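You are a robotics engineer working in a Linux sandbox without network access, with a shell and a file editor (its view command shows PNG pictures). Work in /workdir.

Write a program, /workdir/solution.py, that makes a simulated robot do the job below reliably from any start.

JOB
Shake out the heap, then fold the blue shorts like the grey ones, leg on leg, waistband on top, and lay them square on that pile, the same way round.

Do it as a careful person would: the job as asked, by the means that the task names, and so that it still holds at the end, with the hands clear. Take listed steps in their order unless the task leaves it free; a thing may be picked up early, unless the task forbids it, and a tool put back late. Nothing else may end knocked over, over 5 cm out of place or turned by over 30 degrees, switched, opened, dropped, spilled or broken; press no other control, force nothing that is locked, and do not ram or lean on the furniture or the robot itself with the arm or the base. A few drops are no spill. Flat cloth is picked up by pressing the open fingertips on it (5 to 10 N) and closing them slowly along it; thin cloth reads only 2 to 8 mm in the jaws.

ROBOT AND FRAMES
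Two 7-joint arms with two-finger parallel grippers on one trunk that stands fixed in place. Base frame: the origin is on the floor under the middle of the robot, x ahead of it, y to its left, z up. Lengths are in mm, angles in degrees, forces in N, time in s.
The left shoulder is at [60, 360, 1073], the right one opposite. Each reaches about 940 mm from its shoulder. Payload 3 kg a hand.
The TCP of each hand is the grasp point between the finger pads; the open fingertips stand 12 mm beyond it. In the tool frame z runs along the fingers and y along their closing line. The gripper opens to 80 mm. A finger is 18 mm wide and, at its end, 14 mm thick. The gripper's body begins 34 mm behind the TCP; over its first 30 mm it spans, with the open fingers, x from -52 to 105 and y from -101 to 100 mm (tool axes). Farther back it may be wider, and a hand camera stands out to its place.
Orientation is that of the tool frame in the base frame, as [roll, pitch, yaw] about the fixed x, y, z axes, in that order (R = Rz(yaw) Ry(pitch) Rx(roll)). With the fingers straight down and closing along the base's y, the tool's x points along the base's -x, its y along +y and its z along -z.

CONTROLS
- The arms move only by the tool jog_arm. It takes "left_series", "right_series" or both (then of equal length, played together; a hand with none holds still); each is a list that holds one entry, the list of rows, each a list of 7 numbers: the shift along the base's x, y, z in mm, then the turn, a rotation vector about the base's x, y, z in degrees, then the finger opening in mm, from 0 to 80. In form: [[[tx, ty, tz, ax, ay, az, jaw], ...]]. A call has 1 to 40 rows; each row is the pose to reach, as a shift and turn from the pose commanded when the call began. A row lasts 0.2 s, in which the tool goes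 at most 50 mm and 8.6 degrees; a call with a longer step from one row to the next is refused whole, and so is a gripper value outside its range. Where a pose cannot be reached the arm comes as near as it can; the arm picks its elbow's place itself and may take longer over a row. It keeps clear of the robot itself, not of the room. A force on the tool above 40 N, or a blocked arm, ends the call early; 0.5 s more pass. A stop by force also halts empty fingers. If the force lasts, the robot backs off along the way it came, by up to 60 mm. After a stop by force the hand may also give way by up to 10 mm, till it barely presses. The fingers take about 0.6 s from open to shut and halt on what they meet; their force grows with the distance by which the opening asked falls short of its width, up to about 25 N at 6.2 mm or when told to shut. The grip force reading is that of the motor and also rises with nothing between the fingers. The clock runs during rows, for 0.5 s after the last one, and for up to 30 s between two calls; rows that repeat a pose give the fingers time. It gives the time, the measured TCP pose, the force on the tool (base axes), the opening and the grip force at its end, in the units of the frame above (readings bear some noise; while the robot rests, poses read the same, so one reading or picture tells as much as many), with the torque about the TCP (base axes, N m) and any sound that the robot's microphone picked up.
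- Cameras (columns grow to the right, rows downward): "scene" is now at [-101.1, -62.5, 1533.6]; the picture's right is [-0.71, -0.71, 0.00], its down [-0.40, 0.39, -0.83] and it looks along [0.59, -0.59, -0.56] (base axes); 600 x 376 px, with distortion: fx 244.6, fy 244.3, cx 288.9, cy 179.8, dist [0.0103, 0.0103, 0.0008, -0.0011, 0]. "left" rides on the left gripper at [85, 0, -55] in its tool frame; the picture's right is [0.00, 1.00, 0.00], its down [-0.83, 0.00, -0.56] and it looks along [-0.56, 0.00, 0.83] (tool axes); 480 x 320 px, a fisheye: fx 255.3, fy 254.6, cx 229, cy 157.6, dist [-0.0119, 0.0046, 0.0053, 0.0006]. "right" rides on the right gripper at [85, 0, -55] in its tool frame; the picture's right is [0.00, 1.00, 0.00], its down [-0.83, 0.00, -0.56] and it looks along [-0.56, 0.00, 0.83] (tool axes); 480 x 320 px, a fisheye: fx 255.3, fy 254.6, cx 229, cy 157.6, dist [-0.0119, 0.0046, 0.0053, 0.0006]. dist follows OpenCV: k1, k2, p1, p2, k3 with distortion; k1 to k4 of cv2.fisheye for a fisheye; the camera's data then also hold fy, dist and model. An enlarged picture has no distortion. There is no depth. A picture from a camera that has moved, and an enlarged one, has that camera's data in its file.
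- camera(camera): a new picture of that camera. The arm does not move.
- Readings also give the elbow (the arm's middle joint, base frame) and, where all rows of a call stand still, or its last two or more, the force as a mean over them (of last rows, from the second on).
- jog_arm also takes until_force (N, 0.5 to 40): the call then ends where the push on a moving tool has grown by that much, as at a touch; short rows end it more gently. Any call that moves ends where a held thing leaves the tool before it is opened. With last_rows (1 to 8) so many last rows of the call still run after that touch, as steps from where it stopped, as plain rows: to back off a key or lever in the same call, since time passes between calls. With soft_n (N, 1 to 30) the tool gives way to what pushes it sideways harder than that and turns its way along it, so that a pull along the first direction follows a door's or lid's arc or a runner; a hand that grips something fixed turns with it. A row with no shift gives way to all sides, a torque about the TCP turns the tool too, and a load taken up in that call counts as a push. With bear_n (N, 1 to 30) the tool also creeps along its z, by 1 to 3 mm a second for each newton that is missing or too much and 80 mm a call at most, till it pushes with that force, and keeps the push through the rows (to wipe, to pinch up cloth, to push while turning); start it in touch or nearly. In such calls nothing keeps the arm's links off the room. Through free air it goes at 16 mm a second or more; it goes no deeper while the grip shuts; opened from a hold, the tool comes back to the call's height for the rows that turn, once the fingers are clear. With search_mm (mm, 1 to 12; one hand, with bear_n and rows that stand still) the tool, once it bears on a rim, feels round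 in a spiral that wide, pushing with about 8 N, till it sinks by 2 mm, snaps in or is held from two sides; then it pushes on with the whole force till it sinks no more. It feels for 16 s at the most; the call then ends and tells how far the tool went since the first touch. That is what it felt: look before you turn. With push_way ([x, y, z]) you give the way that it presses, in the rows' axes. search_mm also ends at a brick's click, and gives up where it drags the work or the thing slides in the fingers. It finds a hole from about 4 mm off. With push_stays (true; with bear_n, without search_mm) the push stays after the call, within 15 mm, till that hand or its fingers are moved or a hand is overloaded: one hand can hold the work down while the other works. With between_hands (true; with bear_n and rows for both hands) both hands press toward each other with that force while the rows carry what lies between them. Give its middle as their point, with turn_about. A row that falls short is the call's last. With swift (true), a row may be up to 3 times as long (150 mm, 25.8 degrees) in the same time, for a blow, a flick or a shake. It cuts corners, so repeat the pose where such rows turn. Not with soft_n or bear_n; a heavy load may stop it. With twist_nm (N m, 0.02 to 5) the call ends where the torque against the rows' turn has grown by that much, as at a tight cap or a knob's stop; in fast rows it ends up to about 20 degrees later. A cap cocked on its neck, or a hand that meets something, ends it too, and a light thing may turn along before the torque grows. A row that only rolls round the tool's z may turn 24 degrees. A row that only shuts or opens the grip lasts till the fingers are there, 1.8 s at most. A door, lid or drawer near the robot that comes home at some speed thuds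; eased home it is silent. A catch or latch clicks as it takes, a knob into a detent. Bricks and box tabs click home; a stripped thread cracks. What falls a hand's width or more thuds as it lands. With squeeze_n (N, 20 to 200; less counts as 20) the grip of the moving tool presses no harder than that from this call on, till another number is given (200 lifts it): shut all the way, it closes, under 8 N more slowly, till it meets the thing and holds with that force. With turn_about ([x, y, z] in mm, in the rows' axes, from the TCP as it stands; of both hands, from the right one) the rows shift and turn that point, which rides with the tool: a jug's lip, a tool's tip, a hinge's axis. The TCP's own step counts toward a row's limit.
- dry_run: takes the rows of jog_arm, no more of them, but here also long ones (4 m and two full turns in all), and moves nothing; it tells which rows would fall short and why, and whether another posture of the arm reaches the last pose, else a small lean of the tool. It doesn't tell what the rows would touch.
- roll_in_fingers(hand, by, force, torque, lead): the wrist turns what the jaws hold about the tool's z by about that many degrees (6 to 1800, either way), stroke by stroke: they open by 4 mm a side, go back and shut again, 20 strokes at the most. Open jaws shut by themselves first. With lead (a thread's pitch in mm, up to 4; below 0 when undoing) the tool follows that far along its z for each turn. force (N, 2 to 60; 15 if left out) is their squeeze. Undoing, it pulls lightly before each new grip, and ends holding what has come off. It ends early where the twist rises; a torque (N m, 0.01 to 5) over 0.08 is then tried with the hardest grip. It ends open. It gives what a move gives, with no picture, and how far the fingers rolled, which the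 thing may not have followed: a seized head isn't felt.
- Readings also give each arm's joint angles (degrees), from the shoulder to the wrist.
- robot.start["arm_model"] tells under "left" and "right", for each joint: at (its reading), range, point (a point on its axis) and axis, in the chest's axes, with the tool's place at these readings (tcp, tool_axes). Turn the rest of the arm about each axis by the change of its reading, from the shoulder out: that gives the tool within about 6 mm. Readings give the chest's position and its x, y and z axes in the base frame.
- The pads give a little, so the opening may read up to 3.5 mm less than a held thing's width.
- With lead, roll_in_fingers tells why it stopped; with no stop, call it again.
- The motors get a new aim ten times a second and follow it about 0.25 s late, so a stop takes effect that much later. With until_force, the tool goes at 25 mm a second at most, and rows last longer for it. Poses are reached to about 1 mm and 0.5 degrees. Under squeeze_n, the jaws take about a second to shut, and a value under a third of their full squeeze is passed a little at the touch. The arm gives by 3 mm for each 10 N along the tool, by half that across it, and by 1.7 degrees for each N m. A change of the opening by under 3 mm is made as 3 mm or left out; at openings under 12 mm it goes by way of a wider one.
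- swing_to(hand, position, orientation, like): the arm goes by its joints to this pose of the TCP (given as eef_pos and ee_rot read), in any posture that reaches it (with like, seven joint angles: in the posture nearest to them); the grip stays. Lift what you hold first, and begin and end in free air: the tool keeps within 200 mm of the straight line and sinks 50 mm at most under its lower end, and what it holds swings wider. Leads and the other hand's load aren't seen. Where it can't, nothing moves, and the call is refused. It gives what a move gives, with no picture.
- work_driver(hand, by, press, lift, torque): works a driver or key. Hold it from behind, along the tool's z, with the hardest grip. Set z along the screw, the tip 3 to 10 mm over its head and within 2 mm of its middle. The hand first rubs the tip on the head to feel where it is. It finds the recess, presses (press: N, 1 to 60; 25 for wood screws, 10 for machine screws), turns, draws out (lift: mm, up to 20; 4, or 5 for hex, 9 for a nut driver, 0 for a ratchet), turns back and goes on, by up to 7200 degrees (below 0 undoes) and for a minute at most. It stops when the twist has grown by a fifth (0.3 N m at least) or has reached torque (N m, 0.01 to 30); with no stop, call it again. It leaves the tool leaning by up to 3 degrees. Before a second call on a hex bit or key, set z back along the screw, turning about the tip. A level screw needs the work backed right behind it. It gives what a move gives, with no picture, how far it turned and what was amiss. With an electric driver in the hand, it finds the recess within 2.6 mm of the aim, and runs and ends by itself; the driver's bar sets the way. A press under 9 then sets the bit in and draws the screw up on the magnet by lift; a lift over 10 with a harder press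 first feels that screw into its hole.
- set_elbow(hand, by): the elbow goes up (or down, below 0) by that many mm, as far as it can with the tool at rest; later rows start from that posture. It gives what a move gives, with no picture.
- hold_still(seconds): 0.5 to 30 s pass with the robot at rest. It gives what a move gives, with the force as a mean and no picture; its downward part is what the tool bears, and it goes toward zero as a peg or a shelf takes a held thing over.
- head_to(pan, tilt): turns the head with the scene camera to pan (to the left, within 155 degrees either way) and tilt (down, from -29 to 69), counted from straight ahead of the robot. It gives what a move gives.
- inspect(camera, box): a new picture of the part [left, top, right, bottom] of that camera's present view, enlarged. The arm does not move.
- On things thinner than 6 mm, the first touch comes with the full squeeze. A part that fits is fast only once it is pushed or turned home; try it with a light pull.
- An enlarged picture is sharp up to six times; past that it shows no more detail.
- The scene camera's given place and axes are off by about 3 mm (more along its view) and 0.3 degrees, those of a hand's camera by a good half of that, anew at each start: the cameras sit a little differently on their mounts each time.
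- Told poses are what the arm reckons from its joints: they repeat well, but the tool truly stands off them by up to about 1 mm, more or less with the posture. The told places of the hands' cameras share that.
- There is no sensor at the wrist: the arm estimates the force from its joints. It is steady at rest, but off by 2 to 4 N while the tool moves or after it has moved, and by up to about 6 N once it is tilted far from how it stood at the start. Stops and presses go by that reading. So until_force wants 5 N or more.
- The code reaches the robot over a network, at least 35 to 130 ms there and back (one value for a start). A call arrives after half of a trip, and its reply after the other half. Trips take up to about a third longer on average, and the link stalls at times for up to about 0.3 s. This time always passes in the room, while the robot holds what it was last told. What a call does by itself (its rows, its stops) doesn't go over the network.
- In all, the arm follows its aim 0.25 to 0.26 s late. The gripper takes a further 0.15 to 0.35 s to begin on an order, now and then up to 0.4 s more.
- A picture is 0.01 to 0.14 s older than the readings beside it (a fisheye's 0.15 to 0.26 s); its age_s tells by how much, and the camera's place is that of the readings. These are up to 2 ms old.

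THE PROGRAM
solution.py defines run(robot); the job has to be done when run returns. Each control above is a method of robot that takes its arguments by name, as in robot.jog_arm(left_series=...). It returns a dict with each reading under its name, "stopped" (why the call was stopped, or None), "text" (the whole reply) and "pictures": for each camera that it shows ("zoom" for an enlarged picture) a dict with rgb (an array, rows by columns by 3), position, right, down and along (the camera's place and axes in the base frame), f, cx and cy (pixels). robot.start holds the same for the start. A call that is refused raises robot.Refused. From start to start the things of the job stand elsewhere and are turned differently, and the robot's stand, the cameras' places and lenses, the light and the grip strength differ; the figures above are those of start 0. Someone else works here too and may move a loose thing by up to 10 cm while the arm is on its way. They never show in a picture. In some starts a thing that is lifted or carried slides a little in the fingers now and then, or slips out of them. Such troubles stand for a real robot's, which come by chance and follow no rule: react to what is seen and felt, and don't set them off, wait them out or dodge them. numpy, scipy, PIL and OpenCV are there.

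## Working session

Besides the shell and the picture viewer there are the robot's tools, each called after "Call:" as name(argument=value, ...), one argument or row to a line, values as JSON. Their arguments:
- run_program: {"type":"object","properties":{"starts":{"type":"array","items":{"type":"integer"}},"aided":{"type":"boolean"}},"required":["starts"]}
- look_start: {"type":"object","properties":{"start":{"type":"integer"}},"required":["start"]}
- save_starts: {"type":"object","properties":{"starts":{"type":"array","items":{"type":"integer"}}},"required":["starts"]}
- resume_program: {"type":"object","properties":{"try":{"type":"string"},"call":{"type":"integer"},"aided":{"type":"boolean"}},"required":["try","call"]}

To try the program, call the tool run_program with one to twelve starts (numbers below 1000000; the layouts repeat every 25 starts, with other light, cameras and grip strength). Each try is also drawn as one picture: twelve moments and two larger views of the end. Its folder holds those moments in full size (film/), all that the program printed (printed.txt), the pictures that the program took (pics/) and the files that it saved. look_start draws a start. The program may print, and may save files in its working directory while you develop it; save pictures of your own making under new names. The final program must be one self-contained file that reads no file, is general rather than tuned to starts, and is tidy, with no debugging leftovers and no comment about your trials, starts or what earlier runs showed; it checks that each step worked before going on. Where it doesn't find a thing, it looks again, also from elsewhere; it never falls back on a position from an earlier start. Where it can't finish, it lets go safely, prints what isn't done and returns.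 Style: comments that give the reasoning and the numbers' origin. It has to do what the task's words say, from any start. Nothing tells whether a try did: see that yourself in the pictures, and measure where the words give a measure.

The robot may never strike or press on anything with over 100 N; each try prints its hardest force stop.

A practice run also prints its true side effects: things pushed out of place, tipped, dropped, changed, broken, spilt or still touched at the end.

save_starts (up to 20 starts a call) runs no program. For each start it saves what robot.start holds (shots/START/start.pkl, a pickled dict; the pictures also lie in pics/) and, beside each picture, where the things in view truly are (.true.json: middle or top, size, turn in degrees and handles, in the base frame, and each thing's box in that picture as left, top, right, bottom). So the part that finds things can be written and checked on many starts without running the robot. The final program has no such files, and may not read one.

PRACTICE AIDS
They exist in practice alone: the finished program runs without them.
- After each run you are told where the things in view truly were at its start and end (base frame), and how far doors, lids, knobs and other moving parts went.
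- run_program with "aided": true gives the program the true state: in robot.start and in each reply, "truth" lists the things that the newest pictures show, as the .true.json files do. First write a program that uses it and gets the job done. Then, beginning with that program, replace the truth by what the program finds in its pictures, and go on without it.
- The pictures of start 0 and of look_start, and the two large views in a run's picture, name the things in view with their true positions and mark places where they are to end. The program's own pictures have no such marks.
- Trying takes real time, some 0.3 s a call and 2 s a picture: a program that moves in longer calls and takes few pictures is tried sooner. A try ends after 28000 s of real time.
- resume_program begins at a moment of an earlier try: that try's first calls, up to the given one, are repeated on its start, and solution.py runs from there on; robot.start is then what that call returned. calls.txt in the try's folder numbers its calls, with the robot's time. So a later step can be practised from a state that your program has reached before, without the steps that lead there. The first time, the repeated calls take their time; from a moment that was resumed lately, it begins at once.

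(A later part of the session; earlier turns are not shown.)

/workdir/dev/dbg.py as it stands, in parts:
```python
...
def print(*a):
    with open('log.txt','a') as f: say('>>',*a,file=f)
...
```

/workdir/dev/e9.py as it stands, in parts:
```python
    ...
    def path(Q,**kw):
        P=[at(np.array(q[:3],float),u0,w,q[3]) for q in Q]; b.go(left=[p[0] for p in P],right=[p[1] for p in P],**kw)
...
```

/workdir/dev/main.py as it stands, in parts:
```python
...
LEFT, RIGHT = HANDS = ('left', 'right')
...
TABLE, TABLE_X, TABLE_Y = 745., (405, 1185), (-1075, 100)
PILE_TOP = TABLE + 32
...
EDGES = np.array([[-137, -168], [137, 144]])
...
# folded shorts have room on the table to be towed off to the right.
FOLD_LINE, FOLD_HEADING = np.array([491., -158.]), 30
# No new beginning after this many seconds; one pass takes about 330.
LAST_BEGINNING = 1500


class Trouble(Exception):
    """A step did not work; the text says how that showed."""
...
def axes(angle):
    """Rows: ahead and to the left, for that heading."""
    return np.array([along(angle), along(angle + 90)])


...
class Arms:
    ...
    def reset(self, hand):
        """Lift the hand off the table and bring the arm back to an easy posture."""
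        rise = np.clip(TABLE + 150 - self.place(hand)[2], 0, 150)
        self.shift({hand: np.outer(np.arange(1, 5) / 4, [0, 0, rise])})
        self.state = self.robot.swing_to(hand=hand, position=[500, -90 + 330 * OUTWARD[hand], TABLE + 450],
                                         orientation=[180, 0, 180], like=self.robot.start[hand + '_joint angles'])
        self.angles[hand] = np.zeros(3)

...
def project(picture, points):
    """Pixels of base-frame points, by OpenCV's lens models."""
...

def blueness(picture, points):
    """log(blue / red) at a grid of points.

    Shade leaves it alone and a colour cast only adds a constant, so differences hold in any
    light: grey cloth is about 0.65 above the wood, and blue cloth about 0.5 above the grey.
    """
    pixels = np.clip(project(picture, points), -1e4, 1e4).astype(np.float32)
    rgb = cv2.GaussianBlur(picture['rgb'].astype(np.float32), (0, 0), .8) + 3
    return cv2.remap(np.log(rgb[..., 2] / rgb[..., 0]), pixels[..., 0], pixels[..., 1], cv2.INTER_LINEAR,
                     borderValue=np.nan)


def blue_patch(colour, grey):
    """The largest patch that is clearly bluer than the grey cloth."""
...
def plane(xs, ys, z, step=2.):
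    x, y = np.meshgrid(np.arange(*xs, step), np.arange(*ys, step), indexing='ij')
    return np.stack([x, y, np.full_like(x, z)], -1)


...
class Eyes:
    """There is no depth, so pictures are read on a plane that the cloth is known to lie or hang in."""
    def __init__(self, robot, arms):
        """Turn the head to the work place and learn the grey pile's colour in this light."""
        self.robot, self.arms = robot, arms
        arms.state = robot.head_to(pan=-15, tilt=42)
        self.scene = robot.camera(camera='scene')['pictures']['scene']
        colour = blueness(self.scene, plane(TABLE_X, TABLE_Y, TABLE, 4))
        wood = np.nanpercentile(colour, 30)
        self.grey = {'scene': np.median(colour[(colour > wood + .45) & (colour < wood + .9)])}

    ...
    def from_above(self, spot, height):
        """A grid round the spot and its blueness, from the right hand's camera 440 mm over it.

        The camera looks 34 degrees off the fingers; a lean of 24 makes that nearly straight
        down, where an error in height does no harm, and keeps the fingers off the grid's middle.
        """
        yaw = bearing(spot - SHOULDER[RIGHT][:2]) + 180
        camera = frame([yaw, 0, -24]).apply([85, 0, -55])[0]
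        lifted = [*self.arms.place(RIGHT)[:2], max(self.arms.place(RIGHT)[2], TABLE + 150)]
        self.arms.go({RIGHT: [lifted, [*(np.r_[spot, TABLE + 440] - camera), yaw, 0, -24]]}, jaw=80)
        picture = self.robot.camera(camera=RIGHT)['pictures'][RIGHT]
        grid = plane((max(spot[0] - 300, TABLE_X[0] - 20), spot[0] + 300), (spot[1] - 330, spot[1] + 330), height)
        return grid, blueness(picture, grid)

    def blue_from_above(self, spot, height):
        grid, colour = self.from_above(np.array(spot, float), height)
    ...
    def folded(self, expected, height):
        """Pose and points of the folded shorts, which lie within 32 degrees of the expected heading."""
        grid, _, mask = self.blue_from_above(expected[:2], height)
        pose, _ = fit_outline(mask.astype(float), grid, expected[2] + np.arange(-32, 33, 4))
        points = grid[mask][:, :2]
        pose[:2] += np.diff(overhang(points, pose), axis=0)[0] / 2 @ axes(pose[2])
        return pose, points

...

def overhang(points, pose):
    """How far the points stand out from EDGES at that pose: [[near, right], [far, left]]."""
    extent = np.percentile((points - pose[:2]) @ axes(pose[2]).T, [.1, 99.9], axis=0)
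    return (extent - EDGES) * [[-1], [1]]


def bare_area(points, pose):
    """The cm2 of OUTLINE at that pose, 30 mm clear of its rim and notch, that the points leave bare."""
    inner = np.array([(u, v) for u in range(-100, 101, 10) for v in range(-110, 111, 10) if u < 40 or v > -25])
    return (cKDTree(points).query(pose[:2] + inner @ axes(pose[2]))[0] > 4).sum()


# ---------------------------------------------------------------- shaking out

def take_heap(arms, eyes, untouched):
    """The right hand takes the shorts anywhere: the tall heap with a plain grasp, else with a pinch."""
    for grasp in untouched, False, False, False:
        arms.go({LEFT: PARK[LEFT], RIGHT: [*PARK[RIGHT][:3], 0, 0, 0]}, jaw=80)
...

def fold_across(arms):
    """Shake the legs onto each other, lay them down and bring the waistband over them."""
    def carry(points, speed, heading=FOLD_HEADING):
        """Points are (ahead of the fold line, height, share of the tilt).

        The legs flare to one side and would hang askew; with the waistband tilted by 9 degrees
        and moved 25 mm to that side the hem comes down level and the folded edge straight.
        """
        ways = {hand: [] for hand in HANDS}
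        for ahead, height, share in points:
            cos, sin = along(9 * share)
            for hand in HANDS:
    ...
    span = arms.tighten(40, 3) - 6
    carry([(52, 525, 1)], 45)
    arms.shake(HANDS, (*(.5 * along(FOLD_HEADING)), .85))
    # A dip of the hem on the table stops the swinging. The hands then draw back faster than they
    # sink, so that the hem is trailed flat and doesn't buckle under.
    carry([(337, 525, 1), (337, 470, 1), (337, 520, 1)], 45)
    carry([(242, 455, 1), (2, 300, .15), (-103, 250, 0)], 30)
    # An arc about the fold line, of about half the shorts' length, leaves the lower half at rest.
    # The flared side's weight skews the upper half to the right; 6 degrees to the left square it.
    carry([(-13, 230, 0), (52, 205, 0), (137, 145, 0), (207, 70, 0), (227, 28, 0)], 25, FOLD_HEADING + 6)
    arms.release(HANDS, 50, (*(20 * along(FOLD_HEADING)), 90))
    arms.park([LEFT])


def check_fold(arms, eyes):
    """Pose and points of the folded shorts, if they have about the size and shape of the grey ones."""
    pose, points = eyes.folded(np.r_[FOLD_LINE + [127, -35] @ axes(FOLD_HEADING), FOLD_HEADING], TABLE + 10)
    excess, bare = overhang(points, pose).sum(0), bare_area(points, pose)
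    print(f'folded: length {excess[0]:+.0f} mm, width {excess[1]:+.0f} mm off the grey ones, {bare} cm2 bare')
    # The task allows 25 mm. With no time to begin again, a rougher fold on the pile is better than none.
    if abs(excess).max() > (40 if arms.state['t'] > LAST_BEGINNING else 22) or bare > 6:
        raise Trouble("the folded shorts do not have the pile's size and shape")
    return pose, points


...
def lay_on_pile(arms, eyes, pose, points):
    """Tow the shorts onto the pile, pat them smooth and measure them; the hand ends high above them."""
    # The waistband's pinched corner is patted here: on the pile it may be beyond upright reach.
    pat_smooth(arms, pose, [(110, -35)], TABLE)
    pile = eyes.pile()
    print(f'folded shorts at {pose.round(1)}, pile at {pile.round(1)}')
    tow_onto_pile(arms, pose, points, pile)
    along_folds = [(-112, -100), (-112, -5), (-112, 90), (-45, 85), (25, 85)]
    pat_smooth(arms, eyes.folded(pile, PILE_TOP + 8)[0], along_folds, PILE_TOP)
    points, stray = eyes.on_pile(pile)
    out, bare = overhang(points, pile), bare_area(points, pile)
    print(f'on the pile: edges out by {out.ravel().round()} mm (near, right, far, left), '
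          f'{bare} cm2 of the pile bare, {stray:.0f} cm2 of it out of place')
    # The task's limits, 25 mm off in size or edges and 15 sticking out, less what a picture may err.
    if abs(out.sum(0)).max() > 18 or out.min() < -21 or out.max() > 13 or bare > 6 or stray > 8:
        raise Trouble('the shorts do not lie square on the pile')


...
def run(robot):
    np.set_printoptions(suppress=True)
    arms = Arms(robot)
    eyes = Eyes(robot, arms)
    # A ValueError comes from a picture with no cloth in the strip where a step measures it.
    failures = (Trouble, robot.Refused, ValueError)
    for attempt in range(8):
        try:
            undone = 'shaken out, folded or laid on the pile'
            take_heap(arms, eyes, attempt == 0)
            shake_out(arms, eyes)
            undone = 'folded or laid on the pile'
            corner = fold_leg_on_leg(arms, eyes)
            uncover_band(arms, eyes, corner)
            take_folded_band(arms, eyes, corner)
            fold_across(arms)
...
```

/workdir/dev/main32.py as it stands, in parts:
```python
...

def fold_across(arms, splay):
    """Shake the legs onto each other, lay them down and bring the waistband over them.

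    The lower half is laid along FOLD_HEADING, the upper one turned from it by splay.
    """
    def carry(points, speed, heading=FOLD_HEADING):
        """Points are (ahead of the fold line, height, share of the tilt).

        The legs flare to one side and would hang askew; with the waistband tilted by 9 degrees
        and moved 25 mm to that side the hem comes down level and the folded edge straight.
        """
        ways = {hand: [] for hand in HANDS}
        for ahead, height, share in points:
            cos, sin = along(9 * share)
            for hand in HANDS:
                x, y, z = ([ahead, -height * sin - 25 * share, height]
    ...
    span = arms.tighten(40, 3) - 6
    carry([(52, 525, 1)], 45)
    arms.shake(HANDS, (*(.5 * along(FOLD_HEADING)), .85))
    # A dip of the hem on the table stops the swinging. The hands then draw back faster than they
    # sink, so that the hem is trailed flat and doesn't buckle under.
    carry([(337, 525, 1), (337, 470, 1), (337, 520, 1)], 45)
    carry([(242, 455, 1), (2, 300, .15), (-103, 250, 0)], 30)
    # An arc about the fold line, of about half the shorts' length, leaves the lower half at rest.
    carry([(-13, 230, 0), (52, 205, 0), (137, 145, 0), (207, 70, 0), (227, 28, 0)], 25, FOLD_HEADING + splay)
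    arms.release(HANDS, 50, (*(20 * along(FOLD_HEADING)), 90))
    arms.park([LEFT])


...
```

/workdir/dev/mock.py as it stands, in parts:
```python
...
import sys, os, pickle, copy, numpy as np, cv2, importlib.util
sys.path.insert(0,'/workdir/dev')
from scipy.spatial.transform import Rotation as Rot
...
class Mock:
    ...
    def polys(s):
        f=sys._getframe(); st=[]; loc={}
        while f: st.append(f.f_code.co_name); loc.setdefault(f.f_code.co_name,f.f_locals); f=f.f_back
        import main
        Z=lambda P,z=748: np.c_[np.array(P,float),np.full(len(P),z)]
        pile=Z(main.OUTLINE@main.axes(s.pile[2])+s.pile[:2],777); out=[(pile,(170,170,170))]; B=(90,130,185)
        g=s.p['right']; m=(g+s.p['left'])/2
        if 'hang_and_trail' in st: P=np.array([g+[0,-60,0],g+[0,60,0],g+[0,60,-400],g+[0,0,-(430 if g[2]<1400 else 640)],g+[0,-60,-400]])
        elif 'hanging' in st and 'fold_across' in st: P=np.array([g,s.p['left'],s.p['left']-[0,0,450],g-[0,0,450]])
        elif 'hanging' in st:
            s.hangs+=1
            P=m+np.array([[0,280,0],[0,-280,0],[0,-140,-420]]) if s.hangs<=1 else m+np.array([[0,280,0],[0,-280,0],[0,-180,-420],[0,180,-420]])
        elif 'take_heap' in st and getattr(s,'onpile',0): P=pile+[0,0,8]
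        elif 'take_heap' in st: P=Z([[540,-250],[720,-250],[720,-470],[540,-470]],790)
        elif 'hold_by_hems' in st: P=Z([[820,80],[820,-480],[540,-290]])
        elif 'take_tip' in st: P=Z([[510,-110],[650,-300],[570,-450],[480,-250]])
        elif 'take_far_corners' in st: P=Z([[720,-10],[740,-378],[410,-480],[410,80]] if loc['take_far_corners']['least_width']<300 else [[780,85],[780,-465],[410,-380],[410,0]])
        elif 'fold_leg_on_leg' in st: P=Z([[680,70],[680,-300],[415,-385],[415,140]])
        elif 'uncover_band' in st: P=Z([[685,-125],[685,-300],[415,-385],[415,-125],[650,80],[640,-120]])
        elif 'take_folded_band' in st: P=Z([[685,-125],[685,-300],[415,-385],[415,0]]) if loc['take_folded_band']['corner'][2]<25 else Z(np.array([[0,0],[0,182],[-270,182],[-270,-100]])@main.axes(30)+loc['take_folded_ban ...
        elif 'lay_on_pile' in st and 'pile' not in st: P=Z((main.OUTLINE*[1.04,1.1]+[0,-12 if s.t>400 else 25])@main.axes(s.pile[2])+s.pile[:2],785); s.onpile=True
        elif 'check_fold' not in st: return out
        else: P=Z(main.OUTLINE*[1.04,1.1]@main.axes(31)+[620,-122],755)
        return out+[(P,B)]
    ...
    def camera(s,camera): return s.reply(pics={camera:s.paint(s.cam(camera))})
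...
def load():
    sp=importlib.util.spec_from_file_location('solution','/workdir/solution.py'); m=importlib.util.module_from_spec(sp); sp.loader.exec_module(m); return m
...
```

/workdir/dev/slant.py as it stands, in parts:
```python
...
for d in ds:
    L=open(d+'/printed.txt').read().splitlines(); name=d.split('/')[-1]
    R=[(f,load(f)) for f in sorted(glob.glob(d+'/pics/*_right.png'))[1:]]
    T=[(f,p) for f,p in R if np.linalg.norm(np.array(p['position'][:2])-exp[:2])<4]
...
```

```bash
cd /workdir; cp dev/main33.py dev/main.py; python3 - <<'E'
p='dev/main.py'; s=open(p).read()
def rep(a,b):
    global s
    assert s.count(a)==1,(s.count(a),a); s=s.replace(a,b)
rep("LAST_BEGINNING = 1500\n","LAST_BEGINNING = 2100\n")
rep('''FOLD_LINE, FOLD_HEADING = np.array([491., -158.]), 30
''','''FOLD_LINE, FOLD_HEADING = np.array([491., -158.]), 30
# The flared side's weight skews the upper half to the right; laying it this much to the left squares it.
SPLAY = 7.5
''')
rep('''def blueness(picture, points):
    """log(blue / red) at a grid of points.
''','''def log_colours(picture, points):
    """Logarithms of red, green and blue at a grid of points; not a number outside the picture."""
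    pixels = np.clip(project(picture, points), -1e4, 1e4).astype(np.float32)
    rgb = cv2.GaussianBlur(picture['rgb'].astype(np.float32), (0, 0), .8) + 3
    return cv2.remap(np.log(rgb), pixels[..., 0], pixels[..., 1], cv2.INTER_LINEAR, borderValue=(np.nan,) * 3)


def blueness(picture, points):
    """log(blue / red) at a grid of points.
''')
rep('''    pixels = np.clip(project(picture, points), -1e4, 1e4).astype(np.float32)
    rgb = cv2.GaussianBlur(picture['rgb'].astype(np.float32), (0, 0), .8) + 3
    return cv2.remap(np.log(rgb[..., 2] / rgb[..., 0]), pixels[..., 0], pixels[..., 1], cv2.INTER_LINEAR,
                     borderValue=np.nan)
''','''    colours = log_colours(picture, points)
    return colours[..., 2] - colours[..., 0]
''')
rep('''        self.robot, self.arms = robot, arms
        arms.state = robot.head_to''','''        self.robot, self.arms, self.top_view = robot, arms, None
        arms.state = robot.head_to''')
rep('''        picture = self.robot.camera(camera=RIGHT)['pictures'][RIGHT]
''','''        self.top_view = self.robot.camera(camera=RIGHT)['pictures'][RIGHT]
''')
rep('''        return grid, blueness(picture, grid)

    def blue_from_above''','''        return grid, blueness(self.top_view, grid)

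    def blue_from_above''')
rep('''

def overhang(points, pose):''','''
    def creased(self, pose, height):
        """The cm2 of crease in the top layer of the folded shorts, in the last view from above.

        A crease is a groove narrower than 45 mm and about half as bright as its sides (0.6 in the
        logarithm); gentle waves and the hand's own shadow are lighter or broader. The grid has a
        margin of 50 mm round the part that the top layer surely covers.
        """
        grid = plane((-160, 120), (-70, 165), height)
        grid[..., :2] = pose[:2] + grid[..., :2] @ axes(pose[2])
        light = ndi.gaussian_filter(log_colours(self.top_view, grid)[..., 2], 1.5)
        shade = ndi.black_tophat(light, footprint=cv2.getStructuringElement(cv2.MORPH_ELLIPSE, (23, 23)))
        return .04 * (shade[25:-25, 25:-25] > .6).sum()


def overhang(points, pose):''')
rep('''    return (cKDTree(points).query(pose[:2] + inner @ axes(pose[2]))[0] > 4).sum()
''','''    return (cKDTree(points).query(pose[:2] + inner @ axes(pose[2]))[0] > 4).sum()


def corner_gap(points, pose):
    """How far the points stay from either corner of the long fold; 25 mm off both edges make 35."""
    corners = np.c_[EDGES[:, 0], [EDGES[1, 1]] * 2]
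    return cKDTree(points).query(pose[:2] + corners @ axes(pose[2]))[0].max()
''')
rep('''def fold_across(arms):
    """Shake the legs onto each other, lay them down and bring the waistband over them."""''','''def fold_across(arms, splay):
    """Shake the legs onto each other, lay them down and bring the waistband over them, turned by splay."""''')
rep('''    # The flared side's weight skews the upper half to the right; 6 degrees to the left square it.
''','')
rep("25, FOLD_HEADING + 6)","25, FOLD_HEADING + splay)")
rep('''def check_fold(arms, eyes):
    """Pose and points of the folded shorts, if they have about the size and shape of the grey ones."""
    pose, points = eyes.folded(np.r_[FOLD_LINE + [127, -35] @ axes(FOLD_HEADING), FOLD_HEADING], TABLE + 10)
    excess, bare = overhang(points, pose).sum(0), bare_area(points, pose)
    print(f'folded: length {excess[0]:+.0f} mm, width {excess[1]:+.0f} mm off the grey ones, {bare} cm2 bare')
    # The task allows 25 mm. With no time to begin again, a rougher fold on the pile is better than none.
    if abs(excess).max() > (40 if arms.state['t'] > LAST_BEGINNING else 22) or bare > 6:
        raise Trouble("the folded shorts do not have the pile's size and shape")
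    return pose, points
''','''def check_fold(arms, pose, points):
    """Go on only if the folded shorts have about the size and shape of the grey ones."""
    excess, bare, gap = overhang(points, pose).sum(0), bare_area(points, pose), corner_gap(points, pose)
    print(f'folded: length {excess[0]:+.0f} mm, width {excess[1]:+.0f} mm off the grey ones, '
          f'{bare} cm2 bare, corners within {gap:.0f} mm')
    # The task allows 25 mm. With no time to begin again, a rougher fold on the pile is better than none.
    leniency = 18 if arms.state['t'] > LAST_BEGINNING else 0
    if abs(excess).max() > 22 + leniency or gap > 35 + leniency or bare > 6:
        raise Trouble("the folded shorts do not have the pile's size and shape")
''')
rep('''    out, bare = overhang(points, pile), bare_area(points, pile)
    print(f'on the pile: edges out by {out.ravel().round()} mm (near, right, far, left), '
          f'{bare} cm2 of the pile bare, {stray:.0f} cm2 of it out of place')
''','''    out, bare, gap = overhang(points, pile), bare_area(points, pile), corner_gap(points, pile)
    creased = eyes.creased(pile, PILE_TOP + 8)
    print(f'on the pile: edges out by {out.ravel().round()} mm (near, right, far, left), corners within {gap:.0f} mm, '
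          f'{creased:.0f} cm2 creased, {bare} cm2 of the pile bare, {stray:.0f} cm2 of it out of place')
''')
rep('''out.max() > 13 or bare > 6 or stray > 8:
        raise Trouble('the shorts do not lie square on the pile')
''','''out.max() > 13 or gap > 35 or bare > 6 or stray > 8:
        raise Trouble('the shorts do not lie square on the pile')
    if creased > 5:
        raise Trouble('the shorts do not lie smooth on the pile')
''')
rep('''    for attempt in range(8):
''','''    splay = SPLAY
    for attempt in range(12):
''')
rep('''            fold_across(arms)
            pose, points = check_fold(arms, eyes)
            undone = 'laid square on the pile'
''','''            fold_across(arms, splay)
            pose, points = eyes.folded(np.r_[FOLD_LINE + [127, -35] @ axes(FOLD_HEADING), FOLD_HEADING], TABLE + 10)
            # A degree of splay widens the fold by about 3 mm. Should another pass be needed, it makes
            # up half of what this one lacks; the aim is 5 mm narrow, since sticking out counts sooner.
            splay = np.clip(splay - (overhang(points, pose)[:, 1].sum() + 5) / 6, SPLAY - 1, SPLAY + 3)
            check_fold(arms, pose, points)
            undone = 'laid neatly on the pile'
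''')
open(p,'w').write(s)
m=open('dev/mock.py').read().replace("elif 'check_fold' not in st: return out","elif 'folded' not in st: return out"); open('dev/mock.py','w').write(m)
E
cp dev/main.py solution.py; awk 'length>120{print FILENAME": "FNR": "length}' solution.py; python3 -m pyflakes solution.py 2>/dev/null; time python3 dev/mock.py 7
cat > dev/chk.py <<'E'
import sys,re,types; sys.path.insert(0,'/workdir/dev')
from viz import *
import main, main33
num=lambda s:np.array([float(x) for x in s[s.rindex('[')+1:s.rindex(']')].split()])
for d in sorted(glob.glob('/workdir/runs/03[23]*')):
    L=open(d+'/printed.txt').read().splitlines(); P=[l for l in L if 'pile at' in l]
    if not P: continue
    pile=num(P[-1]); R=[load(f) for f in sorted(glob.glob(d+'/pics/*_right.png'))[1:]]
    Q=[p for p in R if np.linalg.norm(np.array(p['position'][:2])-pile[:2])<4]
    if not Q: continue
    p=Q[-1]; g=main.plane((pile[0]-230,pile[0]+300),(pile[1]-330,pile[1]+330),785); c=main.blueness(p,g); c0=main33.blueness(p,g)
    pts=g[main.blue_patch(c,np.nanpercentile(c,30)+.65)][:,:2]
    print(d[-11:],'creased',round(main.Eyes.creased(types.SimpleNamespace(top_view=p),pile,785),1),'gap',round(main.corner_gap(pts,pile)),'same',np.nanmax(abs(c-c0))<1e-4,(np.isnan(c)==np.isnan(c0)).all())
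E
python3 dev/chk.py
```

```text
hanging from one hand: 429 mm long
hanging from one hand: 621 mm long
two corners held: 564 mm apart, hanging 414 mm deep, 135 mm wide at the bottom, lowest -133 mm off the middle
two corners held: 612 mm apart, hanging 420 mm deep, 402 mm wide at the bottom, lowest 0 mm off the middle
far edge: 365 mm wide, bulging by 2 mm
waistband held: 350 mm between the hands
laid out: the waistband is 364 mm wide
the upper leg ends 38 mm short of the waistband: drawing it back
the upper leg ends 38 mm short of the waistband: drawing it back
folded waistband: 164 mm wide
folded: length -1 mm, width -4 mm off the grey ones, 0 cm2 bare, corners within 5 mm
folded shorts at [ 614.3 -110.3   31.3], pile at [ 634.4 -816.2   -0.1]
on the pile: edges out by [ -1. -40.  -2.  34.] mm (near, right, far, left), corners within 3 mm, 0 cm2 creased, 0 cm2 of the pile bare, 0 cm2 of it out of place
trouble: the shorts do not lie square on the pile
  swing left [ 16. -19.  -0. 121.  -0.  78.  15.] 0
  swing right [ -8. -21.   0. 123.   0.  79.  -8.] 0
hanging from one hand: 429 mm long
hanging from one hand: 621 mm long
two corners held: 564 mm apart, hanging 420 mm deep, 402 mm wide at the bottom, lowest 2 mm off the middle
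far edge: 365 mm wide, bulging by 2 mm
waistband held: 350 mm between the hands
laid out: the waistband is 364 mm wide
the upper leg ends 38 mm short of the waistband: drawing it back
the upper leg ends 38 mm short of the waistband: drawing it back
folded waistband: 164 mm wide
folded: length -1 mm, width -4 mm off the grey ones, 0 cm2 bare, corners within 5 mm
folded shorts at [ 614.2 -110.3   31.5], pile at [ 634.4 -816.2   -0.1]
on the pile: edges out by [-1. -3. -1. -2.] mm (near, right, far, left), corners within 5 mm, 0 cm2 creased, 0 cm2 of the pile bare, 0 cm2 of it out of place
done: the shorts lie folded on the pile
total 649.2999999999994 289
032_start37 creased 0.0 gap 37 same True True
032_start38 creased 0.0 gap 15 same True True
032_start39 creased 0.0 gap 15 same True True
032_start40 creased 0.0 gap 27 same True True
032_start41 creased 0.0 gap 12 same True True
032_start42 creased 0.0 gap 15 same True True
032_start44 creased 0.0 gap 4 same True True
032_start46 creased 0.0 gap 17 same True True
032_start47 creased 0.0 gap 12 same True True
032_start48 creased 0.0 gap 19 same True True
033_start49 creased 0.0 gap 24 same True True
033_start50 creased 0.0 gap 19 same True True
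033_start51 creased 0.0 gap 13 same True True
033_start52 creased 11.0 gap 38 same True True
033_start53 creased 0.0 gap 31 same True True
033_start54 creased 0.0 gap 22 same True True
033_start55 creased 0.0 gap 18 same True True
033_start56 creased 0.0 gap 21 same True True
033_start57 creased 0.0 gap 28 same True True
033_start58 creased 0.0 gap 21 same True True
033_start59 creased 0.0 gap 7 same True True
033_start60 creased 0.0 gap 27 same True True
real	0m22.278s
user	0m22.352s
sys	0m0.128s
```

```bash
cd /workdir; cp dev/main.py dev/main34.py; cmp solution.py dev/main34.py
```

```text
(no output)
```

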